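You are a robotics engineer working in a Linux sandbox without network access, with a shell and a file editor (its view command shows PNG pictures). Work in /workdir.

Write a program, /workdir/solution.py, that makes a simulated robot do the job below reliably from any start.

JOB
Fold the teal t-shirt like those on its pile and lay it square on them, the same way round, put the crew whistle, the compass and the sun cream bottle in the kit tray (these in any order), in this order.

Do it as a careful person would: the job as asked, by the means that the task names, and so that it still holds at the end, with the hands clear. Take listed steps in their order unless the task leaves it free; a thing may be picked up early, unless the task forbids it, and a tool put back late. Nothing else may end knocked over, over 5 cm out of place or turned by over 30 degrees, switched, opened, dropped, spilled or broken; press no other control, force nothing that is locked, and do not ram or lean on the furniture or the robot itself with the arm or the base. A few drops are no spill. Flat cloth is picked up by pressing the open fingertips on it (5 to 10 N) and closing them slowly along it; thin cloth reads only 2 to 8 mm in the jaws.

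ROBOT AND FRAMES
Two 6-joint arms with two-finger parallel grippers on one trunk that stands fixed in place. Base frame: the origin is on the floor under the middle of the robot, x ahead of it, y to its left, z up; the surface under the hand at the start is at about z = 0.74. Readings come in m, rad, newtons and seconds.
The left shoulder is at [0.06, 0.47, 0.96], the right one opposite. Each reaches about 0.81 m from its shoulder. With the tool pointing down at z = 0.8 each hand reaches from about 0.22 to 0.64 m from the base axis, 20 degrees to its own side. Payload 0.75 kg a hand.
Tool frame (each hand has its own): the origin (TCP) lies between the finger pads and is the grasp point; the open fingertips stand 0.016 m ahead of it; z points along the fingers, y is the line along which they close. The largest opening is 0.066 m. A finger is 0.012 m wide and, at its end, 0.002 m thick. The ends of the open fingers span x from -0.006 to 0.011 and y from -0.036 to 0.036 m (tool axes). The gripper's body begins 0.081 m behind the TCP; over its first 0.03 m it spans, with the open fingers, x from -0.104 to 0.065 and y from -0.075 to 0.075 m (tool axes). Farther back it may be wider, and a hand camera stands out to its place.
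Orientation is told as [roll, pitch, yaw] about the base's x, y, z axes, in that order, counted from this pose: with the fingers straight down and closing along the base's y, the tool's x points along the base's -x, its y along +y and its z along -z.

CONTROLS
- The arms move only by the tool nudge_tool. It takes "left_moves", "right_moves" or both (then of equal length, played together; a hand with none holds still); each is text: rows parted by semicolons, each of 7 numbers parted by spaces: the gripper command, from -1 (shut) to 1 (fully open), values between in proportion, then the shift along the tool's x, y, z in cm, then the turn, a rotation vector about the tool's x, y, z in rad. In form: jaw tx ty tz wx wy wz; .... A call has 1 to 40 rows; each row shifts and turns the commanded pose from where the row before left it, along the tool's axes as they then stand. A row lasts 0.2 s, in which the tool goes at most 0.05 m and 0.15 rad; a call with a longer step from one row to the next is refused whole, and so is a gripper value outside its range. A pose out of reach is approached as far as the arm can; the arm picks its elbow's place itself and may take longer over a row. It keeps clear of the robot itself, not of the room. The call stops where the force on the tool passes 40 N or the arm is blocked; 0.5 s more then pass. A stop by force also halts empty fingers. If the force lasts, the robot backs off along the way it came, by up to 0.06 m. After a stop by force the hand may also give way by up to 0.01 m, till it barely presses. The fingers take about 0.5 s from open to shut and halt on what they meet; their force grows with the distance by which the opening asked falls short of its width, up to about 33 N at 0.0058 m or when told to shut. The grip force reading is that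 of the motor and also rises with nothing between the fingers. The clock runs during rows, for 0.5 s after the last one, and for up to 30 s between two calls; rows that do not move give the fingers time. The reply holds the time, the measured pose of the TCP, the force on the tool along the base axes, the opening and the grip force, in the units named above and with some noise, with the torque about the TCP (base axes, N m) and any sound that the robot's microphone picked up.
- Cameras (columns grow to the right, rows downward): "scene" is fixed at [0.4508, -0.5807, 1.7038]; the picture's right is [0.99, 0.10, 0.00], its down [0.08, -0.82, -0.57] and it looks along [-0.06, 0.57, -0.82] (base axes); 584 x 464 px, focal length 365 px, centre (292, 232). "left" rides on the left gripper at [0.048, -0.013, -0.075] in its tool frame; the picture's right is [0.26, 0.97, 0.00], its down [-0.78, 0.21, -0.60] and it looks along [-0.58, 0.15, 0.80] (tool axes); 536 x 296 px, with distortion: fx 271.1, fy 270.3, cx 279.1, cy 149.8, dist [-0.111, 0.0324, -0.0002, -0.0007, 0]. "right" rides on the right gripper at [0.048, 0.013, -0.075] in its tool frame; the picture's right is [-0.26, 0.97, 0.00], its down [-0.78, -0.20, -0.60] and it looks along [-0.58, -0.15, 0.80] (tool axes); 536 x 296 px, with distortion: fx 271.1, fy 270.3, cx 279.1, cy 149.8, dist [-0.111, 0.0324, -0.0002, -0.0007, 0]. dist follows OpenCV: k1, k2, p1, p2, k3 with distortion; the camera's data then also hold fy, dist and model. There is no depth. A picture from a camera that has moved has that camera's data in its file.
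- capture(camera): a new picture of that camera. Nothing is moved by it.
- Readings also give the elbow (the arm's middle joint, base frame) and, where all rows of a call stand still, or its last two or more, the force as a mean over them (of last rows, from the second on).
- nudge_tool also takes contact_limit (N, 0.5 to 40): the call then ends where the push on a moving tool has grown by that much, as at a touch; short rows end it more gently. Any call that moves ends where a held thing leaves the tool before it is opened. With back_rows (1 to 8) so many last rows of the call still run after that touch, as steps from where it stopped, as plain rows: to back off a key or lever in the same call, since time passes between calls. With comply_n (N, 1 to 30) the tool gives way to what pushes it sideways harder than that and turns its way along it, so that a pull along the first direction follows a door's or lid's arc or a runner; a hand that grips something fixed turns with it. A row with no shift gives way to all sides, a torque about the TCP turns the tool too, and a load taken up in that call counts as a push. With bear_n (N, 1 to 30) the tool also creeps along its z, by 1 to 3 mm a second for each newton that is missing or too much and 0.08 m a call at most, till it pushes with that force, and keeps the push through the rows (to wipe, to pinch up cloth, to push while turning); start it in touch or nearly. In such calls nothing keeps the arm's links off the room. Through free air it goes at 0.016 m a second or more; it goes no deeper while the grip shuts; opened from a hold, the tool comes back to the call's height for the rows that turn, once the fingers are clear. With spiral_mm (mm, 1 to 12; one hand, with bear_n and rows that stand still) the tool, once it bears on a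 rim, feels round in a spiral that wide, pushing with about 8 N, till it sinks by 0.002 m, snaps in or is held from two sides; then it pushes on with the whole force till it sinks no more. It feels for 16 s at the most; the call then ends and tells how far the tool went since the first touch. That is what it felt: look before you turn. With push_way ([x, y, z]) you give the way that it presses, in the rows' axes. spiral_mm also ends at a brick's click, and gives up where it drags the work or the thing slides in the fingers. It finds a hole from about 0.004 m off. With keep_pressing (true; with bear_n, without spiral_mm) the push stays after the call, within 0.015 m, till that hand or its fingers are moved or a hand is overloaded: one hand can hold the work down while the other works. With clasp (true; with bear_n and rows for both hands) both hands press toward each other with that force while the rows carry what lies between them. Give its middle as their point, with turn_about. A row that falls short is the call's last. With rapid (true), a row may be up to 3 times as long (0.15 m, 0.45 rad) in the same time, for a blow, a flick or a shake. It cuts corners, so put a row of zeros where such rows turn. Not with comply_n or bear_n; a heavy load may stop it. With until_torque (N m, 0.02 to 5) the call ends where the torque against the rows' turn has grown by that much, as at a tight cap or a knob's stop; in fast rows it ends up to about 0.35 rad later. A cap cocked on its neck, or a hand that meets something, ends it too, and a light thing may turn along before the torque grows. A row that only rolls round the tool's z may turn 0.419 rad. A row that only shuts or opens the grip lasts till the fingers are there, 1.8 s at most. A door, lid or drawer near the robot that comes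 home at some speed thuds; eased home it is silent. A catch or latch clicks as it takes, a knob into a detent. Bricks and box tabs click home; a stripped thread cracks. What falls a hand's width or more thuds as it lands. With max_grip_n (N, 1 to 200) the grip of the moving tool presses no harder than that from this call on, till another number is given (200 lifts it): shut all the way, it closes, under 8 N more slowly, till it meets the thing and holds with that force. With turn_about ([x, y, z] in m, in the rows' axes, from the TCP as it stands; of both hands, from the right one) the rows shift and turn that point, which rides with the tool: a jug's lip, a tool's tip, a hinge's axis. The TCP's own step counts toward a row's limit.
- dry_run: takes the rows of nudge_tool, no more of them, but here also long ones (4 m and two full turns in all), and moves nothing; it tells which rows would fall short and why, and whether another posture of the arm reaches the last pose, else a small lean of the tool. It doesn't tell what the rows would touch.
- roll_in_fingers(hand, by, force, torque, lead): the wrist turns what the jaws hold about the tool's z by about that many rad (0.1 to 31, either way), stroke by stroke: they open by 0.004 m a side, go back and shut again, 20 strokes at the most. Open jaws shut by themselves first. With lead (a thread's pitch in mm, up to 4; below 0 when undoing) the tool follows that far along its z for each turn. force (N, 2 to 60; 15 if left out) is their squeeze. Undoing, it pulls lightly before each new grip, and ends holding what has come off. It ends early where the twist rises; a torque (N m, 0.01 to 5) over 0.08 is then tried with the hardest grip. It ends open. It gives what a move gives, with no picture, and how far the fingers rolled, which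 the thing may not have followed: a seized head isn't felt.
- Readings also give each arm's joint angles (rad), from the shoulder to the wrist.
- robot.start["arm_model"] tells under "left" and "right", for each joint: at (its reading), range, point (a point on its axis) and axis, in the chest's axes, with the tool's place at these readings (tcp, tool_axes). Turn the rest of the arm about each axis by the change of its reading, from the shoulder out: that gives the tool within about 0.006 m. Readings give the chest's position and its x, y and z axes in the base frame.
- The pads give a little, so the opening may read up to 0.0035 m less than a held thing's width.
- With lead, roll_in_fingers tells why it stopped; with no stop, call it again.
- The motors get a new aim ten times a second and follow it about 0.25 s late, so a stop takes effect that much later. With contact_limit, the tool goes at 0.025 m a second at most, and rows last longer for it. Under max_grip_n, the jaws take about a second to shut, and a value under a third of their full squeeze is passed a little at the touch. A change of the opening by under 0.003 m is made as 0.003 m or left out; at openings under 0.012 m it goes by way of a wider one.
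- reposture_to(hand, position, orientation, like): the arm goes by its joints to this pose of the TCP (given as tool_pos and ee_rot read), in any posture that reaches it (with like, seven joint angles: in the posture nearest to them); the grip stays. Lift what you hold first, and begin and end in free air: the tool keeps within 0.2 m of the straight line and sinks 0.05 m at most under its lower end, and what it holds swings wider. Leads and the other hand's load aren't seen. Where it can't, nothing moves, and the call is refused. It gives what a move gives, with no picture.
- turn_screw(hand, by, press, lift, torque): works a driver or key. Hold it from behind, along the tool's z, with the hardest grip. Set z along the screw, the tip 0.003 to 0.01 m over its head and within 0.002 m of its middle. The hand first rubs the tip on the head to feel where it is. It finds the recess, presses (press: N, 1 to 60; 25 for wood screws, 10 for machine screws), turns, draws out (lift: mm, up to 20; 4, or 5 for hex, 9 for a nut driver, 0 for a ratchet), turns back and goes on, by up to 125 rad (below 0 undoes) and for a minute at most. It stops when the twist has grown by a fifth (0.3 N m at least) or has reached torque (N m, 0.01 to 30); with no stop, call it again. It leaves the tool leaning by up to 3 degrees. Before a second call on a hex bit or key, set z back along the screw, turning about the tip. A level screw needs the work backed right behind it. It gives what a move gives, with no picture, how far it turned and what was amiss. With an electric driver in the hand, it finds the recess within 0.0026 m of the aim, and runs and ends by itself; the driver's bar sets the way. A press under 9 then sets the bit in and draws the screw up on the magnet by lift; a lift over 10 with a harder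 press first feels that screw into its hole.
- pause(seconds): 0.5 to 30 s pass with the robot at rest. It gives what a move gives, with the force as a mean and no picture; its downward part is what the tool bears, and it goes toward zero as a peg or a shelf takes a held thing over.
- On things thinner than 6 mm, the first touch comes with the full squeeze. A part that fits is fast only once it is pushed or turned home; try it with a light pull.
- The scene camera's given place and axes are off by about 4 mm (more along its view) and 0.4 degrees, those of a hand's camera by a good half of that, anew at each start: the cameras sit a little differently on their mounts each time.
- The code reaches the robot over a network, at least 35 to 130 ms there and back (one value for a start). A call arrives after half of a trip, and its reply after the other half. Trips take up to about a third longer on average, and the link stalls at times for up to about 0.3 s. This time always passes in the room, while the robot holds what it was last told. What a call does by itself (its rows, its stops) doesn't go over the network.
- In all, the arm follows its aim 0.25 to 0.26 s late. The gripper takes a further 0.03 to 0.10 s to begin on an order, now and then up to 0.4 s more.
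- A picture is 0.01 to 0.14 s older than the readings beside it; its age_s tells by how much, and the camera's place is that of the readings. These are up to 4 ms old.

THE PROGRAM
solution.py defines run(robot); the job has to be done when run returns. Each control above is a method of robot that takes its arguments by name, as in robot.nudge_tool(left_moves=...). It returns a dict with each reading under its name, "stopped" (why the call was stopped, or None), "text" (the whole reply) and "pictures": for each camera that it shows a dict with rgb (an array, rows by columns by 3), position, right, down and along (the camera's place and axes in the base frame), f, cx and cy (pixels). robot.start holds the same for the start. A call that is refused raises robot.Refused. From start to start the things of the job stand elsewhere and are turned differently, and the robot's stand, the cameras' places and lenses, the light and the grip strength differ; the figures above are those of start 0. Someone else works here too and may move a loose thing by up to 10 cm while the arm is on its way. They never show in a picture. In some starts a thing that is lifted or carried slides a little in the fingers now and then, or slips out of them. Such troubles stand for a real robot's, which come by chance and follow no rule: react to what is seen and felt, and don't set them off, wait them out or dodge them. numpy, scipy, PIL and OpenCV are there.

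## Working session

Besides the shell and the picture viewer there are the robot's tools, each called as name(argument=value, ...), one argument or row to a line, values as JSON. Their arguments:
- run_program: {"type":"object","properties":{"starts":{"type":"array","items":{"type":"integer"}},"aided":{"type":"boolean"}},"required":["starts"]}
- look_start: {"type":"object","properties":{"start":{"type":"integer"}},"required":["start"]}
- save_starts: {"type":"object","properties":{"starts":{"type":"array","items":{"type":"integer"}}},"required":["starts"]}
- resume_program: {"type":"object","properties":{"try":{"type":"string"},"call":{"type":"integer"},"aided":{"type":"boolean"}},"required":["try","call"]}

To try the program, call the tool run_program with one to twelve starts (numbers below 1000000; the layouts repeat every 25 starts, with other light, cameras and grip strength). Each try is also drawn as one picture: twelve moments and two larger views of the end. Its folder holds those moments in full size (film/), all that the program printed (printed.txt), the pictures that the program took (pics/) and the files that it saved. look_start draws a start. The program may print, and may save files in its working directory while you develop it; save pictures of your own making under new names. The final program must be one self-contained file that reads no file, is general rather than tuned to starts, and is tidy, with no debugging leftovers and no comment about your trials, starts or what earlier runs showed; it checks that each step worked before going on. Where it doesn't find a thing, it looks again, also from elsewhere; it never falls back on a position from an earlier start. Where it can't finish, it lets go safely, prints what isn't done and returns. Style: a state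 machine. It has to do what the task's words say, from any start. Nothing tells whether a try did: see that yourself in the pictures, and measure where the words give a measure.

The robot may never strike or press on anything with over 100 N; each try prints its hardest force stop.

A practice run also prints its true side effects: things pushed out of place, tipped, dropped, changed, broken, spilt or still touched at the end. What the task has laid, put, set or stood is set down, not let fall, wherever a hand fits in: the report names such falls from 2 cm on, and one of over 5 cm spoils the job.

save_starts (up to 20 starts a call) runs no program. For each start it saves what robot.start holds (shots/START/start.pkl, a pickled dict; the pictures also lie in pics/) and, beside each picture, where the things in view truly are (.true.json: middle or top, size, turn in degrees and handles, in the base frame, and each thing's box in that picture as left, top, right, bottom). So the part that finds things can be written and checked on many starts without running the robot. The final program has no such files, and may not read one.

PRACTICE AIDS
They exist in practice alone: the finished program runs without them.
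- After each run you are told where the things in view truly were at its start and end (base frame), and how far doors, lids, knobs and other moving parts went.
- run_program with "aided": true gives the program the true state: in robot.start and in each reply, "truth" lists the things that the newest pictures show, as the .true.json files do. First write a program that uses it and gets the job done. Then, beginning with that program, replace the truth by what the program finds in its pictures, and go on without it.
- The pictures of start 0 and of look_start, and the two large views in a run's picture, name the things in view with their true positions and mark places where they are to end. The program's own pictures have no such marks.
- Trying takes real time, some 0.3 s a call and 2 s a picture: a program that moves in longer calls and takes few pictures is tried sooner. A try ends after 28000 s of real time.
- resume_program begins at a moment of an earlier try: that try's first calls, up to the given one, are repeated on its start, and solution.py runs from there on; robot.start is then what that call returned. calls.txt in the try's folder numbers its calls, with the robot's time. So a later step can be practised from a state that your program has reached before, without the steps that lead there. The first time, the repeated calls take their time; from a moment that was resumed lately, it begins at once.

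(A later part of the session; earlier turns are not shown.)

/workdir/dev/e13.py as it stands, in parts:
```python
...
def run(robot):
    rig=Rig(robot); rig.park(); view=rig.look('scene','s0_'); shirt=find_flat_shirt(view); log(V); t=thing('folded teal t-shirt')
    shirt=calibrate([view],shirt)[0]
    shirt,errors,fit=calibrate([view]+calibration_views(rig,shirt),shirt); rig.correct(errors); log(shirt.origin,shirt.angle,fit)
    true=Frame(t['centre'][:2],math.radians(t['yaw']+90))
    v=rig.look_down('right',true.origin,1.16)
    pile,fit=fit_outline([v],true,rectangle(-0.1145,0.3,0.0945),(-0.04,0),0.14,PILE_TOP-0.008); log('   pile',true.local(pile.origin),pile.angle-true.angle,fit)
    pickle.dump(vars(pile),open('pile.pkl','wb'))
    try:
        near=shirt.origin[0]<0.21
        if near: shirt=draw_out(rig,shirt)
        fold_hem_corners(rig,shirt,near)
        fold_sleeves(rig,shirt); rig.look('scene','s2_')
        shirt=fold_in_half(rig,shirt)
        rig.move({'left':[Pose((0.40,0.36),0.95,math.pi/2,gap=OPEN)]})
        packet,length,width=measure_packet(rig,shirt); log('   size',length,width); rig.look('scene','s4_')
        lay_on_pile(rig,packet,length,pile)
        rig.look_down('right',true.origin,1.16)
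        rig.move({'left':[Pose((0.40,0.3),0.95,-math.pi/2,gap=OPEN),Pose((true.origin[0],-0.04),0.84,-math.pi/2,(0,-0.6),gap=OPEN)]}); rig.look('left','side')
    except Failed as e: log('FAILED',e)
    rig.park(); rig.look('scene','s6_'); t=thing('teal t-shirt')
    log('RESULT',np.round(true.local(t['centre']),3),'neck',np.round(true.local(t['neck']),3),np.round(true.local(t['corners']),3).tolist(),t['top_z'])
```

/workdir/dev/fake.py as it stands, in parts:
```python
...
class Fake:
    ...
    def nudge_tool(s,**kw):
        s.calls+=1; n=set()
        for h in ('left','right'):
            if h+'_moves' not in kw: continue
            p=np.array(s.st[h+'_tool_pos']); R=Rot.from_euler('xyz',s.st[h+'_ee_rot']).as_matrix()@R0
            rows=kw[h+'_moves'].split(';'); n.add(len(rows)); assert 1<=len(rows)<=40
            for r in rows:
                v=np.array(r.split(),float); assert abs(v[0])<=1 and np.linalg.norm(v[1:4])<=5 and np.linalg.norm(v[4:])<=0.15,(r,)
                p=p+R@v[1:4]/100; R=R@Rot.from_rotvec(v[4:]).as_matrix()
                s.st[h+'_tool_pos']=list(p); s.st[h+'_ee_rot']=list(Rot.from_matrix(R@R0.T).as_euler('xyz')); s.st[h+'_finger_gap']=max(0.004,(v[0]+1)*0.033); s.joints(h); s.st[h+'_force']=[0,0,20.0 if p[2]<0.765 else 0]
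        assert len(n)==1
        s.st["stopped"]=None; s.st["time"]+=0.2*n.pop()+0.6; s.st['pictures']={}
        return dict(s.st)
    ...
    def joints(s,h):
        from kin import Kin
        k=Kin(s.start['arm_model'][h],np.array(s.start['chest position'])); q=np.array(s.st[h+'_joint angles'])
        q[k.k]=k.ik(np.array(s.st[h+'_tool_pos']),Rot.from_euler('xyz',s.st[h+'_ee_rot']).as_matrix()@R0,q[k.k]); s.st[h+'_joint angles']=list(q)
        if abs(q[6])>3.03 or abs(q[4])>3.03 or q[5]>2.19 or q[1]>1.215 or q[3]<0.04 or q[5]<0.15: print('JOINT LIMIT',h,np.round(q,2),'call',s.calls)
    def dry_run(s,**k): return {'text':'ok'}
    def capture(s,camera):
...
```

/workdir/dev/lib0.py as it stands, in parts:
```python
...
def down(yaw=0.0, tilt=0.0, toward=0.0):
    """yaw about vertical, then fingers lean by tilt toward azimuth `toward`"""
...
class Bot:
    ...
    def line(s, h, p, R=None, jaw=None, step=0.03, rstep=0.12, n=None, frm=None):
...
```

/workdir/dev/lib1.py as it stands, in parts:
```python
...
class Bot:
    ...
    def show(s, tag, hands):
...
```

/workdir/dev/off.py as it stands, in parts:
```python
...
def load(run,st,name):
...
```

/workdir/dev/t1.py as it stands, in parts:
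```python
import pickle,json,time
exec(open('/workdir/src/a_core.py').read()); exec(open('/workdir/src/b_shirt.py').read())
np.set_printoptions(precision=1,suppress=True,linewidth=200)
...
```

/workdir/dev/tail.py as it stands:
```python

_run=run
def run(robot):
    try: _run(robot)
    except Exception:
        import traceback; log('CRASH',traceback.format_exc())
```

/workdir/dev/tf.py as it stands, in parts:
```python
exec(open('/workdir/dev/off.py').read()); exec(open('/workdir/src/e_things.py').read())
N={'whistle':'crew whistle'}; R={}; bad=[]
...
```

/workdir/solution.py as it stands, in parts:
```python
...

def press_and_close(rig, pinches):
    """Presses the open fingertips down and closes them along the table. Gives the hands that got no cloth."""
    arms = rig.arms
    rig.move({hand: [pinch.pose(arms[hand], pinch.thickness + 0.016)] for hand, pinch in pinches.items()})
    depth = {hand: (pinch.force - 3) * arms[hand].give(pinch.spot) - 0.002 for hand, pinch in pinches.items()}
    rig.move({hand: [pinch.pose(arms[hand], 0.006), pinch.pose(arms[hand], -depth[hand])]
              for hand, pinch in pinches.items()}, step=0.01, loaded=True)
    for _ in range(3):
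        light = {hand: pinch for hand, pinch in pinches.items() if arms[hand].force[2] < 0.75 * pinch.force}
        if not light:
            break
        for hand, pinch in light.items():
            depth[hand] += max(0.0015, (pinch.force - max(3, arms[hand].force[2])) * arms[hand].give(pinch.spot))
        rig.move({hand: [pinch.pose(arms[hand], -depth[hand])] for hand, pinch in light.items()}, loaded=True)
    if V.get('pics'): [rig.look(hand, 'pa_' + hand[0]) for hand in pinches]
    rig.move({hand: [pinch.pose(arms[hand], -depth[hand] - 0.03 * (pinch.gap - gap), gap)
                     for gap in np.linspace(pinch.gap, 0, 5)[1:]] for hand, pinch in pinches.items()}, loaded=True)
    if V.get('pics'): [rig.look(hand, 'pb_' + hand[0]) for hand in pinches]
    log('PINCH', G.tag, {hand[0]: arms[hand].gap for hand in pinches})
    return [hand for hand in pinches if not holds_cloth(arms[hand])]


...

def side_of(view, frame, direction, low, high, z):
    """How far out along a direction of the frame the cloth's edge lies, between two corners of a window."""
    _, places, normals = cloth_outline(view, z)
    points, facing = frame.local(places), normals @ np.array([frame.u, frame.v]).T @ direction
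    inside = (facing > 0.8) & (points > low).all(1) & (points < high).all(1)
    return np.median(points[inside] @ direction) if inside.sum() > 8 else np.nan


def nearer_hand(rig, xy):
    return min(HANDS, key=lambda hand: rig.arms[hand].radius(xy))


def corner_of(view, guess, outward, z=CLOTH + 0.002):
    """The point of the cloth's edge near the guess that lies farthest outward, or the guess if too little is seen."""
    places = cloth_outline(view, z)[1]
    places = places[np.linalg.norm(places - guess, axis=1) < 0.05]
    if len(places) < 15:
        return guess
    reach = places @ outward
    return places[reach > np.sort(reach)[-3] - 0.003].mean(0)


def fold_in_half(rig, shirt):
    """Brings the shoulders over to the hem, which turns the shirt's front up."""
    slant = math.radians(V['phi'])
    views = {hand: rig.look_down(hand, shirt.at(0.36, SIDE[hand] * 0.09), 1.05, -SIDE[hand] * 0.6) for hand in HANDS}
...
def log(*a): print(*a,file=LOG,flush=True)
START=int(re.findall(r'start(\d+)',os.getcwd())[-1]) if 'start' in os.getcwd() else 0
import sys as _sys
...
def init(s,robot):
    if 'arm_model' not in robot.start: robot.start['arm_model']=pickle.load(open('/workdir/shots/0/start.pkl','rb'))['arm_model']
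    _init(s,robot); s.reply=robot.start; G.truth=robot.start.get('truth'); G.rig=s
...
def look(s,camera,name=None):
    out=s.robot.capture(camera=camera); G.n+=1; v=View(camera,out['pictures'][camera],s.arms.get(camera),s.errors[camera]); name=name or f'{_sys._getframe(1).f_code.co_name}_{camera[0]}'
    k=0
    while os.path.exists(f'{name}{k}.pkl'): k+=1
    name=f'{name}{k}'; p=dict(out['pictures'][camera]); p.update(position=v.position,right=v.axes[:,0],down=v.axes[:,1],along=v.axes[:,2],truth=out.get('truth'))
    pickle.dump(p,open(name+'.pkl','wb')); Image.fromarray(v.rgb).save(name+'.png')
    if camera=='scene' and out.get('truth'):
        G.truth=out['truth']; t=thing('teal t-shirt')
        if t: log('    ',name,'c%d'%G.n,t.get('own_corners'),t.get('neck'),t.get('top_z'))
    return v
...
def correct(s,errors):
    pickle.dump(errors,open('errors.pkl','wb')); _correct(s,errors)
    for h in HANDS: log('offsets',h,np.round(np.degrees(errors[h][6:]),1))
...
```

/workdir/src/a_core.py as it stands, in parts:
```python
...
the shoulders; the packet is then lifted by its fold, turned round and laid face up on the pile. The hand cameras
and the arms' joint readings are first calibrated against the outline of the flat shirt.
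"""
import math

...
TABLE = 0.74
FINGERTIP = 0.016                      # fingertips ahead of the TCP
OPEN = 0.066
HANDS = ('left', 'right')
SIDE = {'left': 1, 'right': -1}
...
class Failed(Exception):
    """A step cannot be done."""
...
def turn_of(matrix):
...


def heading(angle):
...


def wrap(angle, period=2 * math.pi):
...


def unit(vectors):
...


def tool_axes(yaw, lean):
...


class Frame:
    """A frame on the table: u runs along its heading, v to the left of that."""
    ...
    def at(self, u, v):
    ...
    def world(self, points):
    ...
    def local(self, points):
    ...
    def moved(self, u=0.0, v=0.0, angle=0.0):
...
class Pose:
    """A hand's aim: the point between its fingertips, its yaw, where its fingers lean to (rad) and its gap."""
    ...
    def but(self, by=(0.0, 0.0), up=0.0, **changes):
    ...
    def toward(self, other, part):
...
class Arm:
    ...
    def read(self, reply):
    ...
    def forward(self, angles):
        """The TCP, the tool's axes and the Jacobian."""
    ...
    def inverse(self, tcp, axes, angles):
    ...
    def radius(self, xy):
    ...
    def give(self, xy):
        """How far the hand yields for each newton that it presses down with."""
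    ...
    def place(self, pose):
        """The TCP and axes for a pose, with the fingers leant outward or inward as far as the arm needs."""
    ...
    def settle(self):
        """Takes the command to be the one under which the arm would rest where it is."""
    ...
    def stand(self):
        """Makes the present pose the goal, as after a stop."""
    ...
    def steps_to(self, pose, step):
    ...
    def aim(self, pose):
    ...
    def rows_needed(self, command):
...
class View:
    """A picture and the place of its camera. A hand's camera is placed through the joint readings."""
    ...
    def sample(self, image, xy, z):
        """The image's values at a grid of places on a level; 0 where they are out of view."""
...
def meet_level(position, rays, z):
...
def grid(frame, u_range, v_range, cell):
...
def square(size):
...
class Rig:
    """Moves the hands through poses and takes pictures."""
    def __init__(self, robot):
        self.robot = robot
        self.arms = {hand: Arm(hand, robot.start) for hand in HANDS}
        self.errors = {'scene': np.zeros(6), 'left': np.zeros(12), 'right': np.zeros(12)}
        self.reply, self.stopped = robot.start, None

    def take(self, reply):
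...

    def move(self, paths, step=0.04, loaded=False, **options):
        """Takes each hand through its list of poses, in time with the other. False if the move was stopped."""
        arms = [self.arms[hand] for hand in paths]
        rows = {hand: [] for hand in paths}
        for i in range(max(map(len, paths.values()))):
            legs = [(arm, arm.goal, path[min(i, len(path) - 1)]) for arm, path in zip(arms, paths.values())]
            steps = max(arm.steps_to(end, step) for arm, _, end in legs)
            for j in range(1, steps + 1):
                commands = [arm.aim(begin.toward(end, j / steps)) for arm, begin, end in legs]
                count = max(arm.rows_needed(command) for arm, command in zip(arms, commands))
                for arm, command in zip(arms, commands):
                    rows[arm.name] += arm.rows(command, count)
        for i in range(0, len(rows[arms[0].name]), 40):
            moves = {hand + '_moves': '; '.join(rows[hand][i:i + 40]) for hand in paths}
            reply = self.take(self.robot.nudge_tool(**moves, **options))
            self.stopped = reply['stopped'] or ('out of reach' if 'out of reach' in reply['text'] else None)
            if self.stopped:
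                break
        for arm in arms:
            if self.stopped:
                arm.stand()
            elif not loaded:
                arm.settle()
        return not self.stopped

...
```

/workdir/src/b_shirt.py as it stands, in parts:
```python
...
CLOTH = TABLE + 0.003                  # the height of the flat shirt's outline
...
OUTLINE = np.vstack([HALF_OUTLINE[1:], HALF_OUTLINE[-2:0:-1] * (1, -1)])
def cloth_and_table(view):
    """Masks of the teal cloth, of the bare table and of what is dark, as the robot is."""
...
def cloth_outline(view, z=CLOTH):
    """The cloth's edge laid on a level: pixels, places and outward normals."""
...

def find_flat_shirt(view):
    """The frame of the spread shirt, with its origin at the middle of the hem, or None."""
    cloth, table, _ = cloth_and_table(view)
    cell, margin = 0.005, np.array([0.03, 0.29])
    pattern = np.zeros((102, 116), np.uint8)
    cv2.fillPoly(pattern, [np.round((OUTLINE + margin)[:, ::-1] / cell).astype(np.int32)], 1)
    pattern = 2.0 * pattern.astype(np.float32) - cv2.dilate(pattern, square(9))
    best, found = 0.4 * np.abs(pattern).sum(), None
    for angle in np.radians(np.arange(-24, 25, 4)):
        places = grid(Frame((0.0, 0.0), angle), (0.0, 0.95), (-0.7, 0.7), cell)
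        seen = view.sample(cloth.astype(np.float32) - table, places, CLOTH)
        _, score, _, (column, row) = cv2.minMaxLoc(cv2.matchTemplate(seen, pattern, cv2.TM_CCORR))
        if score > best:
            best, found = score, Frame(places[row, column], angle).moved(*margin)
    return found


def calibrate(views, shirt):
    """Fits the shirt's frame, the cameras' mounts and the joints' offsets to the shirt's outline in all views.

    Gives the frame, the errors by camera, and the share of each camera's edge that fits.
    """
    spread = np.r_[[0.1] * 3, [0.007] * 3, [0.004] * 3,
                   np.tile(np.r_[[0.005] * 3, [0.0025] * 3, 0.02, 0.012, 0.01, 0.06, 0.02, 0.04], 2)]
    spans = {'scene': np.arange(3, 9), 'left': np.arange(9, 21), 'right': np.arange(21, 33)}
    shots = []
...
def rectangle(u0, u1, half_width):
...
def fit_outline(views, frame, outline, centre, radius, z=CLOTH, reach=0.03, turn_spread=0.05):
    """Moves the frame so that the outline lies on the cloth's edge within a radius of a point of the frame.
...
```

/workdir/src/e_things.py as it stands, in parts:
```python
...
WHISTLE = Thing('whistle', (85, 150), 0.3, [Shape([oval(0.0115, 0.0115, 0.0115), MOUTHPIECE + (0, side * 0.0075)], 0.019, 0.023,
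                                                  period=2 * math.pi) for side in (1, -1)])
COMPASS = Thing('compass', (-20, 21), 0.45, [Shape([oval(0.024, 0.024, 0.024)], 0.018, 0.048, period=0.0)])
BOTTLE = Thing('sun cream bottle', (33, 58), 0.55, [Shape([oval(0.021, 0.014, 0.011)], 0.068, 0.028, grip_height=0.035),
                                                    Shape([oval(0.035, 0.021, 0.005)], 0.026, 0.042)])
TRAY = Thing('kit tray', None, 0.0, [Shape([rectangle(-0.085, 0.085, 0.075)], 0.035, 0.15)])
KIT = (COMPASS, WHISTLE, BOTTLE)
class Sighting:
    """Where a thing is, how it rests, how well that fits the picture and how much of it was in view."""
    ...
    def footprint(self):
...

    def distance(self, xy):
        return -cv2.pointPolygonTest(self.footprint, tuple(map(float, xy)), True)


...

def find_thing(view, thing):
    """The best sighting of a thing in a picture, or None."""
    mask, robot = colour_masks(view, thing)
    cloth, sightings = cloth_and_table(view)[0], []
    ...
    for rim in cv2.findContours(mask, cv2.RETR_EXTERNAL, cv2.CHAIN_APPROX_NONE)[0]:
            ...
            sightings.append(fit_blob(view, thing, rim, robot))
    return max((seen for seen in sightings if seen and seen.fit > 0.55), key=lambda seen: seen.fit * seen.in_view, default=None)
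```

```bash
cd /workdir && mkdir -p dev/src_v1 && cp src/* dev/src_v1/ && python - <<'E'
s=open('src/a_core.py').read()
a=s.index('import math')
s='''"""Folds the teal t-shirt onto its pile, then packs the compass, the whistle and the sun cream in the kit tray.

The shirt lies face down with its collar away from the robot. Its outline first serves to calibrate the cameras and
the arms. Its sides are then folded in and its shoulders brought over to the hem, and the packet is swung round on
the table and drawn onto the pile. The small things are found by colour and silhouette; one that the tray's hand
cannot reach is passed on by way of the middle of the table.
"""
'''+s[a:]
a=s.index('    def move(self, paths')
s=s[:a]+'''    def move(self, paths, step=0.04, loaded=False, may_stop=False, **options):
        """Takes each hand through its list of poses, in time with the other. False if it stopped and may."""
        arms = [self.arms[hand] for hand in paths]
        rows = {hand: [] for hand in paths}
        for i in range(max(map(len, paths.values()))):
            legs = [(arm, arm.goal, path[min(i, len(path) - 1)]) for arm, path in zip(arms, paths.values())]
            steps = max(arm.steps_to(end, step) for arm, _, end in legs)
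            for j in range(1, steps + 1):
                commands = [arm.aim(begin.toward(end, j / steps)) for arm, begin, end in legs]
                count = max(arm.rows_needed(command) for arm, command in zip(arms, commands))
                for arm, command in zip(arms, commands):
                    rows[arm.name] += arm.rows(command, count)
        stopped = short = None
        for i in range(0, len(rows[arms[0].name]), 40):
            try:
                reply = self.take(self.robot.nudge_tool(**{hand + '_moves': '; '.join(rows[hand][i:i + 40]) for hand in paths}, **options))
                stopped, short = reply['stopped'], 'out of reach' in reply['text']
            except self.robot.Refused as refusal:
                stopped = str(refusal)
            if stopped or short:
                break
        for arm in arms:
            if stopped or short:
                arm.stand()
            elif not loaded:
                arm.settle()
        if stopped and not may_stop:
            raise Failed('a move was stopped: ' + stopped)
        return not (stopped or short)

    def grip(self, hands, gap):
        """Opens or shuts the fingers, and waits till they are there."""
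        for hand in hands:
            self.arms[hand].goal = self.arms[hand].goal.but(gap=gap)
        self.take(self.robot.nudge_tool(**{hand + '_moves': '%.3f 0 0 0 0 0 0' % min(1, 2 * gap / OPEN - 1) for hand in hands}))

    def clears_body(self, hand, pose):
        """Whether the controller would take the hand straight to the pose."""
        arm = self.arms[hand]
        tcp, axes = arm.forward(arm.inverse(*arm.place(pose), arm.angles) - arm.offsets)[:2]
        row = '%.3f %.3f %.3f %.3f %.4f %.4f %.4f' % (2 * pose.gap / OPEN - 1, *(100 * (tcp - arm.told_tcp) @ arm.told_axes),
                                                      *turn_of(arm.told_axes.T @ axes))
        return 'body' not in self.robot.dry_run(**{hand + '_moves': row})['text']

    def nearer_hand(self, xy):
        return min(HANDS, key=lambda hand: self.arms[hand].radius(xy))

    def look_down(self, hand, xy, z, yaw=None):
        """A picture of a place on the table from a hand's camera at about this height, between the open fingers."""
        arm = self.arms[hand]
        yaw = arm.side * math.pi / 2 if yaw is None else yaw
        camera, sight = np.array([0.048, -0.013 * arm.side, -0.075 - FINGERTIP]), (-0.44, 0.143 * arm.side, 1.0)
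        pose = Pose(xy, z - 0.1, yaw, -0.41 * heading(yaw) - 0.13 * arm.side * heading(yaw + math.pi / 2), OPEN)
        for _ in range(8):
            axes = arm.place(pose)[1]
            pose = pose.but(by=0.4 * (xy - meet_level(pose.point + axes @ camera, (axes @ sight)[None], TABLE)[0]))
        self.move({hand: [arm.goal.but(z=max(0.92, arm.goal.z)), pose]})
        return self.look(hand)

    def park(self, hands=HANDS):
        """Lifts the hands and takes them to their own sides."""
        paths = {}
        for hand in hands:
            goal, parked = self.arms[hand].goal, Pose((0.30, 0.5 * SIDE[hand]), 0.98, gap=0.036)
            if np.linalg.norm(goal.point - parked.point) > 0.01:
                paths[hand] = [goal.but(z=max(0.92, goal.z)), parked]
        if paths:
            self.move(paths)

    def make_room(self, hand):
        """Parks the other hand if it is near the middle of the table."""
        self.park([other for other in HANDS if other != hand and self.arms[other].goal.xy[1] * SIDE[other] < 0.3])

    def let_go_safely(self):
        """Lowers whatever a hand holds till it touches, opens the hand and lifts it."""
        for hand, arm in self.arms.items():
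            arm.stand()
            if arm.goal.gap == 0 and arm.gap > 0.001 and arm.tip[2] > TABLE + 0.025:
                self.move({hand: [arm.goal.but(z=TABLE + 0.008)]}, may_stop=True, contact_limit=8)
            self.grip([hand], min(OPEN, max(0.036, arm.gap + 0.012)))
            self.move({hand: [arm.goal.but(z=max(0.92, arm.goal.z))]}, may_stop=True)
'''
s=s.replace("        self.reply, self.stopped = robot.start, None\n","        self.reply = robot.start\n")
open('src/a_core.py','w').write(s)

s=open('src/b_shirt.py').read()
a=s.index('def find_flat_shirt'); b=s.index('def calibrate')
s=s[:a]+'''def find_shape(view, outline, z, most_turn, low, high):
    """The frame in which an outline covers the cloth best, looked for between two corners on the table, or None."""
    cloth, table, _ = cloth_and_table(view)
    cell, margin = 0.005, 0.03 - outline.min(0)
    pattern = np.zeros(np.ceil((outline.max(0) + margin + 0.03) / cell).astype(int), np.uint8)
    cv2.fillPoly(pattern, [np.round((outline + margin)[:, ::-1] / cell).astype(np.int32)], 1)
    pattern = 2.0 * pattern.astype(np.float32) - cv2.dilate(pattern, square(9))
    best, found = 0.35 * np.abs(pattern).sum(), None
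    for angle in np.arange(-most_turn, most_turn + 0.01, 0.07):
        places = grid(Frame((0.45, 0.0), angle), (-0.75, 0.75), (-0.9, 0.9), cell)
        seen = view.sample(cloth.astype(np.float32) - table, places, z) * ((places > low) & (places < high)).all(-1)
        _, score, _, (column, row) = cv2.minMaxLoc(cv2.matchTemplate(seen, pattern, cv2.TM_CCORR))
        if score > best:
            best, found = score, Frame(places[row, column], angle).moved(*margin)
    return found


'''+s[b:]
s=s.rstrip('\n')+'''


def side_of(view, frame, direction, low, high, z):
    """How far out along a direction of the frame the cloth's edge lies, between two corners of a window."""
    _, places, normals = cloth_outline(view, z)
    points, facing = frame.local(places), normals @ np.array([frame.u, frame.v]).T @ direction
    inside = (facing > 0.8) & (points > low).all(1) & (points < high).all(1)
    return np.median(points[inside] @ direction) if inside.sum() > 8 else np.nan


def corner_of(view, guess, outward, z=CLOTH + 0.002):
    """The point of the cloth's edge near the guess that lies farthest outward, or the guess if too little is seen."""
    places = cloth_outline(view, z)[1]
    places = places[np.linalg.norm(places - guess, axis=1) < 0.05]
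    if len(places) < 15:
        return guess
    reach = places @ outward
    return places[reach > np.sort(reach)[-3] - 0.003].mean(0)


def cloth_area(view, frame, u_range, v_range):
    """How much cloth is seen on the table in a window of the frame."""
    return view.sample(cloth_and_table(view)[0], grid(frame, u_range, v_range, 0.004), CLOTH).sum() * 0.004 ** 2
'''
open('src/b_shirt.py','w').write(s)
s=open('src/e_things.py').read()
s=s.replace("    return max((seen for seen in sightings if seen and seen.fit > 0.55), key","    least_fit = 0.55 if view.arm else 0.3\n    return max((seen for seen in sightings if seen and seen.fit > least_fit), key")
open('src/e_things.py','w').write(s)
E
cat > src/c_cloth.py <<'E'


# ---------------------------------------------------------------- folding the shirt

HEM_FOLD, SLEEVE_FOLD = 0.094, 0.097   # the side folds' distance from the shirt's middle
HEM_AT = 0.187                         # how far out the hem is to lie: clear of the robot, with the shoulders in reach
HEM_GRIP, SLEEVE_GRIP = np.array([0.032, 0.1415]), np.array([0.305, 0.2145])
SHOULDERS = np.array([(0.3, 0.088), (0.431, 0.088), (0.4458, 0.0513), (0.435, 0.0), (0.4458, -0.0513), (0.431, -0.088), (0.3, -0.088)])
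CREST = 0.575                          # how far out the shoulders are lifted
DRAPE = 0.28                           # how far the hem then lies behind them
LAY_DOWN = [(0.20, 0.205, 0.0), (0.12, 0.135, 0.0), (0.06, 0.068, 0.09), (0.022, 0.035, 0.95)]    # from the hem, height, twist


class Pinch:
    """A pinch at the cloth's edge: one finger on the cloth at a spot, the other outward of it on the table."""

    def __init__(self, spot, outward, yaw, gap, lean=(0.0, 0.0), force=12.0, thickness=0.0):
        self.spot, self.outward, self.yaw, self.gap = spot, outward, yaw, gap
        self.lean, self.force, self.thickness = np.array(lean, float), force, thickness

    def pose(self, arm, height, gap=None):
        """The hand's pose with the lower fingertip at this height over the table."""
        gap = self.gap if gap is None else gap
        pose = Pose(self.spot, TABLE, self.yaw, self.lean, gap)
        axes = arm.place(pose)[1]
        across = axes[:, 1] * np.sign(axes[:2, 1] @ self.outward)
        return pose.but(by=across[:2] * gap / 2, up=height + abs(across[2]) * (gap / 2 + 0.002) + 0.006 * abs(axes[2, 0]))


def holds_cloth(arm):
    return 0.0012 < arm.gap < 0.02


def draw(rig, paths, step):
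    """Moves hands that hold the cloth."""
    rig.move(paths, step=step)
    if not all(holds_cloth(rig.arms[hand]) for hand in paths):
        raise Failed('the cloth slipped from the fingers')


def hover(rig, pinches, height=0.05):
    paths = {}
    for hand, pinch in pinches.items():
        arm = rig.arms[hand]
        over = pinch.pose(arm, pinch.thickness + height)
        paths[hand] = [over]
        if np.linalg.norm(over.xy - arm.goal.xy) > 0.04:
            paths[hand] = [arm.goal.but(z=max(0.86, arm.goal.z)), over.but(z=max(0.86, over.z)), over]
    rig.move(paths)


def press_and_close(rig, pinches):
    """Presses the open fingertips down and closes them along the table. Gives the hands that got no cloth."""
    arms = rig.arms
    rig.move({hand: [pinch.pose(arms[hand], pinch.thickness + 0.016)] for hand, pinch in pinches.items()})
    depth = {hand: (pinch.force - 3) * arms[hand].give(pinch.spot) - 0.002 for hand, pinch in pinches.items()}
    rig.move({hand: [pinch.pose(arms[hand], 0.006), pinch.pose(arms[hand], -depth[hand])]
              for hand, pinch in pinches.items()}, step=0.01, loaded=True, may_stop=True)
    for _ in range(3):
        light = {hand: pinch for hand, pinch in pinches.items() if arms[hand].force[2] < 0.75 * pinch.force}
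        if not light:
            break
        for hand, pinch in light.items():
            depth[hand] += max(0.0015, (pinch.force - max(3, arms[hand].force[2])) * arms[hand].give(pinch.spot))
        rig.move({hand: [pinch.pose(arms[hand], -depth[hand])] for hand, pinch in light.items()}, loaded=True, may_stop=True)
    rig.move({hand: [pinch.pose(arms[hand], -depth[hand] - 0.03 * (pinch.gap - gap), gap) for gap in np.linspace(pinch.gap, 0, 5)[1:]]
              for hand, pinch in pinches.items()}, loaded=True, may_stop=True)
    return [hand for hand in pinches if not holds_cloth(arms[hand])]


def pinch_up(rig, hands, plan, look_first=False):
    """Pinches the cloth with these hands. plan(hand, view) gives a pinch, by a hand's picture if there is one."""
    pinches = {hand: plan(hand, None) for hand in hands}
    for attempt, tip_over in enumerate((0.0, 0.04, -0.03, 0.07)):
        hover(rig, pinches)
        if look_first or attempt:
            pinches = {hand: plan(hand, rig.look(hand)) for hand in pinches}
        for hand, pinch in pinches.items():
            pinch.lean -= pinch.outward * tip_over
            sideways = pinch.outward[::-1] * (1, -1)
            for _ in range(6 * (pinch.spot[0] < 0.3)):
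                if rig.clears_body(hand, pinch.pose(rig.arms[hand], -0.008).but(by=(-0.005, 0.0))):
                    break
                pinch.lean -= 0.06 * sideways * np.sign(sideways[0])
        pinches = {hand: pinches[hand] for hand in press_and_close(rig, pinches)}
        if not pinches:
            return
        rig.move({hand: [pinch.pose(rig.arms[hand], 0.003), pinch.pose(rig.arms[hand], 0.02)] for hand, pinch in pinches.items()})
    raise Failed('the cloth could not be pinched')


def let_go(rig, onward, sweep):
    """Opens the hands a little, strokes the pinched cloth flat in the direction given for each, and lifts them."""
    rig.grip(onward, 0.025)
    swept = {hand: rig.arms[hand].goal.but(by=direction * sweep, up=-0.004) for hand, direction in onward.items()}
    rig.move({hand: [pose, pose.but(by=onward[hand] * 0.005, up=0.09)] for hand, pose in swept.items()}, step=0.025)


def fold_over(rig, hand, target, height):
    """Carries the pinched cloth over an arc to a target, lays it down and lets go."""
    arm = rig.arms[hand]
    begin, path = arm.goal.but(xy=arm.tip[:2]), []
    for angle in np.linspace(0, math.pi, 7)[1:]:
        part = (1 - math.cos(angle)) / 4 + angle / (2 * math.pi)
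        path.append(begin.but(by=(target - begin.xy) * part,
                              z=TABLE + height * math.sin(angle) + 0.021 * part + (0.008 if angle < 2 else 0)))
    draw(rig, {hand: path}, 0.025)
    rig.grip([hand], 0.05)
    rig.move({hand: [arm.goal.but(by=unit(target - begin.xy) * 0.01, z=0.87)]}, step=0.025)


def calibration_views(rig, shirt):
    """Pictures of the flat shirt's edge from both hands in several postures."""
    views = []
    for u, v, z, yaw in ((0.07, 0.15, 0.86, 1.57), (0.17, 0.12, 0.88, 1.57), (0.19, 0.17, 0.86, 0.0), (0.31, 0.21, 0.89, -1.57)):
        paths = {}
        for hand in HANDS:
            spot = np.maximum(shirt.at(u, SIDE[hand] * v), (0.30, -1.0))
            paths[hand] = [Pose(spot, z, shirt.angle + SIDE[hand] * yaw, gap=OPEN)]
            if not views:
                paths[hand].insert(0, paths[hand][0].but(z=0.93))
        rig.move(paths)
        views += [rig.look(hand) for hand in HANDS]
    return views


def fold_hem_corners(rig, shirt):
    """Draws the shirt in by its hem, so that its shoulders come within reach, and folds the hem's corners in."""
    grip_u, grip_v = HEM_GRIP

    def plan(hand, view):
        side, frame = SIDE[hand], shirt
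        if view:
            frame = fit_outline([view], shirt, OUTLINE, (grip_u + 0.02, side * 0.1665), 0.08)[0]
        return Pinch(frame.at(grip_u, side * grip_v), side * shirt.v, shirt.angle, 0.037, -side * shirt.v * 0.02 - shirt.u * 0.28)

    pinch_up(rig, HANDS, plan)
    pull = shirt.origin[0] - HEM_AT
    if pull > 0.005:
        held = {hand: rig.arms[hand].goal.but(xy=rig.arms[hand].tip[:2], z=TABLE + 0.008) for hand in HANDS}
        draw(rig, {hand: [pose, pose.but(by=-shirt.u * pull + SIDE[hand] * shirt.v * 0.003)] for hand, pose in held.items()}, 0.015)
        shirt = shirt.moved(u=-pull)
    for hand in ('right', 'left'):
        side = SIDE[hand]
        fold_over(rig, hand, shirt.at(grip_u, side * (2 * HEM_FOLD - grip_v - 0.006)), 0.75 * (grip_v - HEM_FOLD))
        rig.move({hand: [Pose(shirt.at(0.24, side * 0.2), 0.87, shirt.angle, gap=0.04)]})
    return shirt


def fold_sleeves(rig, shirt, hands):
    """Folds the sleeves over the back; they have swung a little about the neck, toward the hem."""
    grip_u, grip_v = SLEEVE_GRIP

    def plan(hand, view):
        side = SIDE[hand]
        frame = shirt.moved(0.44, side * 0.05, side * 0.21).moved(-0.44, -side * 0.05)
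        if view:
            frame = fit_outline([view], frame, OUTLINE, (0.305, side * 0.23), 0.09, turn_spread=0.15)[0]
        return Pinch(frame.at(grip_u, side * grip_v), side * shirt.v, shirt.angle, 0.036, -side * shirt.v * 0.02, 9.0)

    pinch_up(rig, hands, plan, look_first=True)
    for hand in sorted(hands, key=SIDE.get):
        side = SIDE[hand]
        fold_over(rig, hand, shirt.at(grip_u - 0.005, side * (2 * SLEEVE_FOLD - grip_v - 0.004)), 0.75 * (grip_v - SLEEVE_FOLD))
        rig.move({hand: [Pose(shirt.at(0.16, side * 0.24), 0.9, shirt.angle + side * 0.6, gap=0.04)]})


def fold_in_half(rig, shirt, views):
    """Brings the shoulders over to the hem, which turns the shirt's front up. Gives the packet's frame.

    The hands twist only at the end, which lays the collar flat; in the air it would open the side folds.
    """
    top = fit_outline(views.values(), shirt, SHOULDERS, (0.435, 0.0), 0.08, CLOTH + 0.002, turn_spread=0.01)[0]

    def plan(hand, view):
        side = SIDE[hand]
        outward, inward = heading(top.angle + side * math.pi / 4), heading(top.angle - side * math.pi / 4)
        spot = corner_of(view or views[hand], top.at(0.43, side * 0.088), heading(top.angle + side * 0.95)) - 0.037 * outward
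        tilt = np.clip(5.6 * (rig.arms[hand].radius(spot + outward * 0.025) - 0.59), 0.45, 0.66)
        return Pinch(spot, outward, top.angle - side * math.pi / 4, 0.051, inward * tilt - outward * 0.02, 14.0, 0.012)

    pinch_up(rig, HANDS, plan)
    strip = Frame(shirt.origin, math.atan2(*(top.at(0.42, 0) - shirt.origin)[::-1]))
    grips = {hand: strip.local(rig.arms[hand].tip) for hand in HANDS}
    length, crest = np.mean([grip[0] for grip in grips.values()]), CREST - strip.origin[0]
    hem = crest - DRAPE
    places = [(length, 0.03, 0.0), (length - 0.01, 0.11, 0.0), (crest, 0.21, 0.0)] + [(hem + u, *rest) for u, *rest in LAY_DOWN]
    paths = {hand: [] for hand in HANDS}
    for hand in HANDS:
        side, begin = SIDE[hand], rig.arms[hand].goal
        for (u, height, twist), part in zip(places, (0.0, 0.2, 0.5, 0.75, 1.0, 1.0, 1.0)):
            paths[hand].append(Pose(strip.at(u, grips[hand][1] + side * 0.006 * min(1, 0.5 + part)), TABLE + height,
                                    begin.yaw - side * twist, begin.lean * (1 - part) - side * strip.v * 0.42 * part))
    draw(rig, paths, 0.03)
    let_go(rig, {hand: -strip.u for hand in HANDS}, 0.03)
    rig.move({hand: [Pose((0.34, strip.origin[1] + SIDE[hand] * 0.3), 0.95, gap=0.04)] for hand in HANDS})
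    return strip.moved(u=hem + 0.19, angle=math.pi)
E
cat > src/d_transfer.py <<'E'


# ---------------------------------------------------------------- stacking the shirt

PILE_TOP = TABLE + 0.042
PILE_LENGTH, PILE_WIDTH = 0.229, 0.189
GRIP_TO_PIVOT = 0.175                  # a packet drawn by its fold turns about a point this far behind the grip
PIVOT_AT = (0.44, 0.025)               # where it has room to turn
OVERSWING = 0.22                       # how much farther it turns than the hand
DRAG_STRETCH = 0.022                   # how much the pinched side gives when the packet is drawn by it


class Packet:
    """A folded shirt. Its frame has its origin in the middle of the fold, and u points to the collar."""

    def __init__(self, frame, length=PILE_LENGTH, width=PILE_WIDTH):
        self.frame, self.length, self.width = frame, length, width
        self.middle = frame.moved(u=length / 2)

    def distance(self, xy):
        return np.linalg.norm(np.maximum(0, np.abs(self.middle.local(xy)) - (self.length / 2, self.width / 2)))


def measure_packet(view, guess, z):
    """The folded shirt that lies about at this frame with its edges at this height, or None."""
    frame, fit = fit_outline([view], guess, rectangle(0, 0.4, PILE_WIDTH / 2), (0.07, 0.0), 0.16, z, turn_spread=0.2)
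    sides = np.array([side_of(view, frame, (-1, 0), (-0.03, -0.05), (0.03, 0.05), z),
                      side_of(view, frame, (0, 1), (0.02, 0.06), (0.2, 0.13), z),
                      side_of(view, frame, (0, -1), (0.02, -0.13), (0.2, -0.06), z),
                      side_of(view, frame, (1, 0), (0.16, -0.025), (0.28, 0.025), z - 0.008) + 0.011])
    if fit.sum() < 0.12 or np.isnan(sides).sum() > 2:
        return None
    fold, left, right, collar = np.where(np.isnan(sides), (0, PILE_WIDTH / 2, PILE_WIDTH / 2, PILE_LENGTH), sides)
    return Packet(frame.moved(-fold, (left - right) / 2), fold + collar, left + right)


def find_packet(rig, guess, z=TABLE + 0.012):
    """Looks for the folded shirt from above, from one side and if need be from others."""
    rig.make_room('right')
    for yaw in (-1.57, -0.7, 0.2):
        packet = measure_packet(rig.look_down('right', guess.at(0.11, 0), 1.16, yaw), guess, z)
        if packet:
            return packet
    raise Failed('the folded shirt is not to be seen')


def find_pile(rig, guess, beside):
    """Looks for the pile where it was last seen, and then all over the table to the right of a line."""
    outline, z = rectangle(0, PILE_LENGTH - 0.008, PILE_WIDTH / 2), PILE_TOP - 0.008
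    spots = [np.array(spot) for spot in ((0.38, -0.33), (0.38, -0.52), (0.56, -0.35), (0.56, -0.55))]
    if guess:
        spots.insert(0, guess.middle.origin)
    rig.make_room('right')
    for _ in range(7):
        spot = spots.pop(0) if len(spots) > 1 else spots[0]
        view = rig.look_down('right', spot, 1.18)
        frame = find_shape(view, outline, z, 0.7, (0.15, -0.8), (0.85, beside))
        pile = frame and measure_packet(view, frame, z)
        if pile and np.linalg.norm(pile.middle.origin - spot) < 0.035:
            return Packet(pile.frame)
        if frame:
            spots.insert(0, frame.at(PILE_LENGTH / 2, 0))
    raise Failed('the pile is not to be seen')


def swing_path(arm, fold, angle):
    """Frames of the grip as the packet is drawn out and then round, by the arm's side, till its collar points this way."""
    pivot, path = fold.moved(u=0.01 + GRIP_TO_PIVOT), []
    while len(path) < 80 and (rest := abs(wrap(pivot.angle - angle)) - OVERSWING) > 1e-3:
        ahead = pivot.moved(u=-0.015)
        if pivot.origin[0] < PIVOT_AT[0] and pivot.u[0] < -0.5 and arm.radius(ahead.at(-GRIP_TO_PIVOT, 0)) < 0.705:
            aside = wrap(math.atan2(pivot.origin[1] - PIVOT_AT[1], -0.25) - pivot.angle)
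            pivot = ahead.moved(angle=np.clip(aside, -0.05, 0.05) * (arm.side > 0))
        else:
            pivot = pivot.moved(u=-0.001, angle=min(0.1, rest) * arm.side)
        path.append(pivot.moved(u=-GRIP_TO_PIVOT))
    return path


def swing_round(rig, packet, angle):
    """Draws the packet round by its fold till it heads this way. Gives the frame where it should then lie."""
    hand = rig.nearer_hand(packet.frame.origin - (0.0, 0.015))
    arm, inset = rig.arms[hand], 0.036
    fold = Frame(packet.frame.origin, wrap(packet.frame.angle + arm.side * math.pi / 2) - arm.side * math.pi / 2)
    across = arm.side * math.pi / 2

    def plan(hand, view):
        outward = np.sign(fold.v @ (fold.origin - arm.shoulder[:2])) * np.clip(8 * (arm.radius(fold.origin) - 0.59), 0, 0.7)
        edge = side_of(view, fold, (-1, 0), (-0.03, -0.03), (0.05, 0.03), TABLE + 0.01) if view else 0.0
        return Pinch(fold.at(inset - np.nan_to_num(edge), 0), -fold.u, fold.angle + across, inset + 0.018, fold.u * 0.04 + fold.v * outward, 14.0, 0.02)

    rig.make_room(hand)
    pinch_up(rig, [hand], plan)
    grips = swing_path(arm, fold, angle)
    path = [arm.goal.but(z=TABLE + 0.028)] + [Pose(grip.origin, TABLE + 0.028, grip.angle + across) for grip in grips]
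    onward = -grips[-1].u
    draw(rig, {hand: path + [path[-1].but(z=TABLE + 0.018, by=onward * 0.005, lean=onward * 0.1)]}, 0.025)
    let_go(rig, {hand: onward}, 0.01)
    return Frame(grips[-1].at(-0.03, 0), angle)


def draw_onto(rig, packet, pile):
    """Draws the packet by its right side up over the pile's edge and across it."""
    arm, inset, frame = rig.arms['right'], 0.044, packet.middle

    def plan(hand, view):
        edge = side_of(view, frame, (0, -1), (-0.04, -0.13), (0.04, -0.03), TABLE + 0.01) if view else np.nan
        edge = packet.width / 2 if np.isnan(edge) else edge
        return Pinch(frame.at(0.115 - packet.length / 2, inset - edge), -frame.v, frame.angle, inset + 0.018, frame.v * 0.04, 14.0, 0.02)

    pinch_up(rig, ['right'], plan)
    grip_u, grip_v = frame.local(arm.tip)
    places = [(PILE_WIDTH / 2 + 0.04, 0.06), (PILE_WIDTH / 2 - 0.04, 0.06), (grip_v - DRAG_STRETCH + 0.05, 0.035), (grip_v - DRAG_STRETCH, 0.02)]
    path = [Pose(pile.middle.at(grip_u, v), PILE_TOP + height, pile.frame.angle) for v, height in places]
    draw(rig, {'right': [arm.goal.but(z=TABLE + 0.03)] + path}, 0.02)
    let_go(rig, {'right': -pile.frame.v}, 0.025)
E
cat > src/f_kit.py <<'E'


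# ---------------------------------------------------------------- handling the kit

TRAY_FLOOR = 0.004
RELAY = np.array([0.40, 0.0])          # where one hand sets a thing down for the other
SEARCH_SPOTS = [np.array(spot) for spot in ((0.36, 0.42), (0.54, 0.42), (0.32, 0.60), (0.52, 0.60), (0.58, -0.30), (0.58, -0.50),
                                            (0.45, 0.15), (0.45, -0.10), (0.36, -0.58), (0.28, 0.20), (0.28, -0.10))]
SLOTS = {COMPASS: (-0.02, -0.03, math.pi / 2), WHISTLE: (-0.022, 0.036, 0.0), BOTTLE: (0.04, 0.0, 0.0)}    # u is toward the robot


class Survey:
    """Where the tray and the things of the kit were last seen."""

    def __init__(self, rig):
        self.rig, self.seen = rig, {}

    def note(self, view):
        found = {thing: find_thing(view, thing) for thing in (TRAY,) + KIT}
        for thing, seen in found.items():
            if seen and (thing not in self.seen or view.arm and seen.fit > 0.7 and seen.in_view > 0.9):
                self.seen[thing] = seen
        return found

    def locate(self, thing):
        """Looks at the thing from straight above: where it was last seen, and then all over the table."""
        if thing not in self.seen:
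            self.note(self.rig.look('scene'))
        spots, second_looks = list(SEARCH_SPOTS), 4
        if thing in self.seen:
            last = self.seen[thing].frame.origin
            spots = [last] + sorted(spots, key=lambda spot: np.linalg.norm(spot - last))
        while spots:
            spot = spots.pop(0)
            hand = self.rig.nearer_hand(spot)
            self.rig.make_room(hand)
            seen = self.note(self.rig.look_down(hand, spot, 1.16 if thing is TRAY else 1.08, SIDE[hand] * (1.57, 0.6)[second_looks % 2]))[thing]
            if seen and seen.fit > 0.65 and seen.in_view > 0.9 and np.linalg.norm(seen.frame.origin - spot) < 0.07:
                self.seen[thing] = seen
                return seen
            if seen and second_looks:
                spots.insert(0, seen.frame.origin)
                second_looks -= 1
        self.seen.pop(thing, None)
        raise Failed('the %s is not to be seen' % thing.name)

    def others(self, thing):
        return [seen for other, seen in self.seen.items() if other is not thing]


def inside_tray(seen, tray):
    return (np.abs(tray.frame.local(seen.footprint[:, 0])) < (0.086, 0.076)).all()


def grip_pose(shape, xy, yaw, tilt, gap):
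    """The pose with the pads round a thing that stands on the table, the fingers tilted in the pads' plane."""
    lean = tilt * heading(yaw)
    return Pose(xy + lean * min(FINGERTIP, (shape.height - shape.grip_height) / 2), TABLE + shape.grip_height + 0.011 * abs(tilt), yaw, lean, gap)


def turns_of(angle, period):
    """The yaws within the wrist's range that differ from this one by whole periods."""
    return [yaw for yaw in wrap(angle, period) + period * np.arange(-8, 9) if abs(yaw) < 1.9]


def easiest(rig, hand, poses, cost):
    """The cheapest of the poses that clears the robot; a lean that the arm has to add counts as a cost."""
    arm = rig.arms[hand]

    def total(pose):
        added = np.linalg.norm(turn_of(arm.place(pose)[1] @ tool_axes(pose.yaw, pose.lean).T))
        return cost(pose) + 3 * added + 0.1 * abs(pose.yaw)

    poses = sorted(poses, key=total)
    return next((pose for pose in poses[:30] if pose.xy[0] > 0.33 or rig.clears_body(hand, pose.but(by=(-0.006, 0.0), up=-0.004))), poses[0])


def pick_up(rig, thing, seen, obstacles):
    """Grips the thing after a last look at it. Gives the hand and how far its fingers are tilted against the thing."""
    hand, shape = rig.nearer_hand(seen.frame.origin), seen.shape
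    arm, gap = rig.arms[hand], min(OPEN, shape.width + 0.024)

    def cost(pose):
        fingers = [Frame(pose.xy, pose.yaw).at(0, side * (gap / 2 + 0.006)) for side in (1, -1)]
        room = min([other.distance(finger) for other in obstacles for finger in fingers] + [0.02])
        return np.linalg.norm(pose.lean) + 40 * (0.02 - room)

    rig.make_room(hand)
    yaws = turns_of(seen.frame.angle, math.pi if shape.period else math.pi / 8)
    pose = easiest(rig, hand, [grip_pose(shape, seen.frame.origin, yaw, tilt, gap) for yaw in yaws for tilt in np.linspace(-0.6, 0.6, 9)], cost)
    over = pose.but(z=TABLE + shape.height + 0.045, gap=OPEN)
    rig.move({hand: [over.but(z=max(0.9, over.z)), over]})
    again = find_thing(rig.look(hand), thing)
    if not again or np.linalg.norm(again.frame.origin - seen.frame.origin) > 0.02:
        raise Failed('the %s is no longer where it was' % thing.name)
    twist = wrap(again.frame.angle - seen.frame.angle, math.pi) if shape.period else 0.0
    pose = pose.but(by=again.frame.origin - seen.frame.origin, yaw=pose.yaw + twist / 2)
    rig.move({hand: [pose.but(z=TABLE + shape.height + 0.012)]})
    rig.move({hand: [pose]}, step=0.015)
    rig.grip([hand], 0.0)
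    if not 0.6 * shape.width < arm.gap < shape.width + 0.012:
        raise Failed('the fingers missed the %s' % thing.name)
    return hand, math.atan2(arm.axes[2, 0], -arm.axes[2, 2])


def carry(rig, hand, thing, via, end, obstacles):
    """Carries what the hand holds to a pose, low over the table and just over what is in the way, and sets it down."""
    arm, width = rig.arms[hand], rig.arms[hand].gap
    begin = arm.goal
    route = [begin.xy] + via + [end.xy]
    passed = np.vstack([np.linspace(a, b, 20) for a, b in zip(route, route[1:])])
    rise = max([0.02] + [height + 0.011 for near, height in obstacles if min(map(near, passed)) < 0.045])
    path = [begin.but(up=rise)] + [begin.toward(end, 0.6).but(xy=xy, z=begin.z + rise) for xy in via] + [end.but(z=begin.z + rise)]
    for leg, step in ((path, 0.025), ([end.but(up=0.012)], 0.015), ([end], 0.005)):
        rig.move({hand: leg}, step=step)
        if arm.gap < 0.6 * width:
            raise Failed('the %s slipped from the fingers' % thing.name)
    rig.grip([hand], min(OPEN, width + 0.014))
    rig.move({hand: [arm.goal.but(up=0.05, by=-0.05 * arm.goal.lean), arm.goal.but(z=0.92)]}, step=0.02)


def slot_poses(thing, seen, grip_yaw, tilt, tray):
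    """The poses that put the held thing in its place in the tray."""
    frame = min((tray.frame.moved(angle=quarter * math.pi / 2) for quarter in range(4)), key=lambda frame: frame.u[0])
    u, v, angle = SLOTS[thing]
    if thing is BOTTLE and seen.shape is not thing.shapes[0]:
        angle = math.pi / 2
    outline = np.vstack(seen.shape.outlines)
    middle = (outline.min(0) + outline.max(0)) / 2
    poses = []
    for yaw in turns_of(frame.angle + angle, math.pi):
        gripped = Frame(frame.at(u, v), seen.frame.angle + yaw - grip_yaw).at(*-middle)
        poses.append(grip_pose(seen.shape, gripped, yaw, tilt, 0.0).but(up=TRAY_FLOOR))
    return poses
E
cat > src/g_job.py <<'E'


# ---------------------------------------------------------------- the job

class Job:
    """The state machine. Each state does one step, checks it and gives the next state."""

    def __init__(self, robot):
        self.rig = Rig(robot)
        self.survey = Survey(self.rig)
        self.shirt = self.shoulder_views = self.guess = self.packet = self.pile = None
        self.sleeves_out = HANDS
        self.to_pack, self.seen, self.tray = list(KIT), None, None
        self.hand = self.tilt = None
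        self.undone = {'shirt': 'the t-shirt is not folded onto its pile'}
        self.undone.update({thing: 'the %s is not in the kit tray' % thing.name for thing in KIT})

    def run(self):
        retry_from = {self.find_shirt: self.find_shirt, self.fold_sleeves: self.check_sleeves, self.swing: self.check_packet,
                      self.stack: self.check_packet, self.find_thing: self.find_thing, self.pick_up: self.find_thing,
                      self.pass_on: self.find_thing, self.put_in_tray: self.find_thing, self.check_tray: self.check_tray}
        state, visits = self.find_shirt, {}
        while state:
            step = (state, self.to_pack[0] if self.to_pack else None)
            visits[step] = visits.get(step, 0) + 1
            if visits[step] > 8:
                print('Giving up at the step', state.__name__)
                break
            try:
                state = state()
            except Failed as reason:
                print('%s: %s' % (state.__name__, reason))
                self.rig.let_go_safely()
                state = retry_from.get(state)
        self.rig.let_go_safely()
        try:
            self.rig.park()
        except Failed as reason:
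            print('park: %s' % reason)
        print('Not done: ' + '; '.join(self.undone.values()) if self.undone else 'The job is done.')

    def find_shirt(self):
        rig = self.rig
        rig.park()
        scene = rig.look('scene')
        shirt = find_shape(scene, OUTLINE, CLOTH, 0.42, (0.1, -0.7), (0.95, 0.7))
        if shirt:
            shirt = calibrate([scene], shirt)[0]
        else:
            shirt = find_shape(rig.look_down('right', np.array([0.42, 0.0]), 1.22), OUTLINE, CLOTH, 0.42, (0.1, -0.7), (0.95, 0.7))
        if not shirt:
            raise Failed('the flat shirt is not to be seen')
        shirt, errors, fits = calibrate([scene] + calibration_views(rig, shirt), shirt)
        if min(fits['left'], fits['right']) < 0.6:
            raise Failed("the hands' pictures do not fit the shirt's outline")
        rig.correct(errors)
        self.survey.note(scene)
        self.shirt = shirt
        return self.fold_hem

    def fold_hem(self):
        self.shirt = fold_hem_corners(self.rig, self.shirt)
        return self.fold_sleeves

    def fold_sleeves(self):
        fold_sleeves(self.rig, self.shirt, self.sleeves_out)
        return self.check_sleeves

    def check_sleeves(self):
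        shirt = self.shirt
        self.shoulder_views = {hand: self.rig.look_down(hand, shirt.at(0.36, SIDE[hand] * 0.09), 1.05, -SIDE[hand] * 0.6) for hand in HANDS}
        self.sleeves_out = [hand for hand, view in self.shoulder_views.items()
                            if cloth_area(view, shirt, (0.2, 0.42), sorted((SIDE[hand] * 0.14, SIDE[hand] * 0.22))) > 0.003]
        return self.fold_sleeves if self.sleeves_out else self.fold_in_half

    def fold_in_half(self):
        self.guess = fold_in_half(self.rig, self.shirt, self.shoulder_views)
        return self.check_packet

    def check_packet(self):
        self.packet = find_packet(self.rig, self.guess)
        self.guess = self.packet.frame
        self.pile = find_pile(self.rig, self.pile, self.packet.middle.origin[1] - 0.12)
        return self.swing if abs(wrap(self.packet.frame.angle - self.pile.frame.angle)) > 0.45 else self.stack

    def swing(self):
        self.guess = swing_round(self.rig, self.packet, self.pile.frame.angle)
        return self.check_packet

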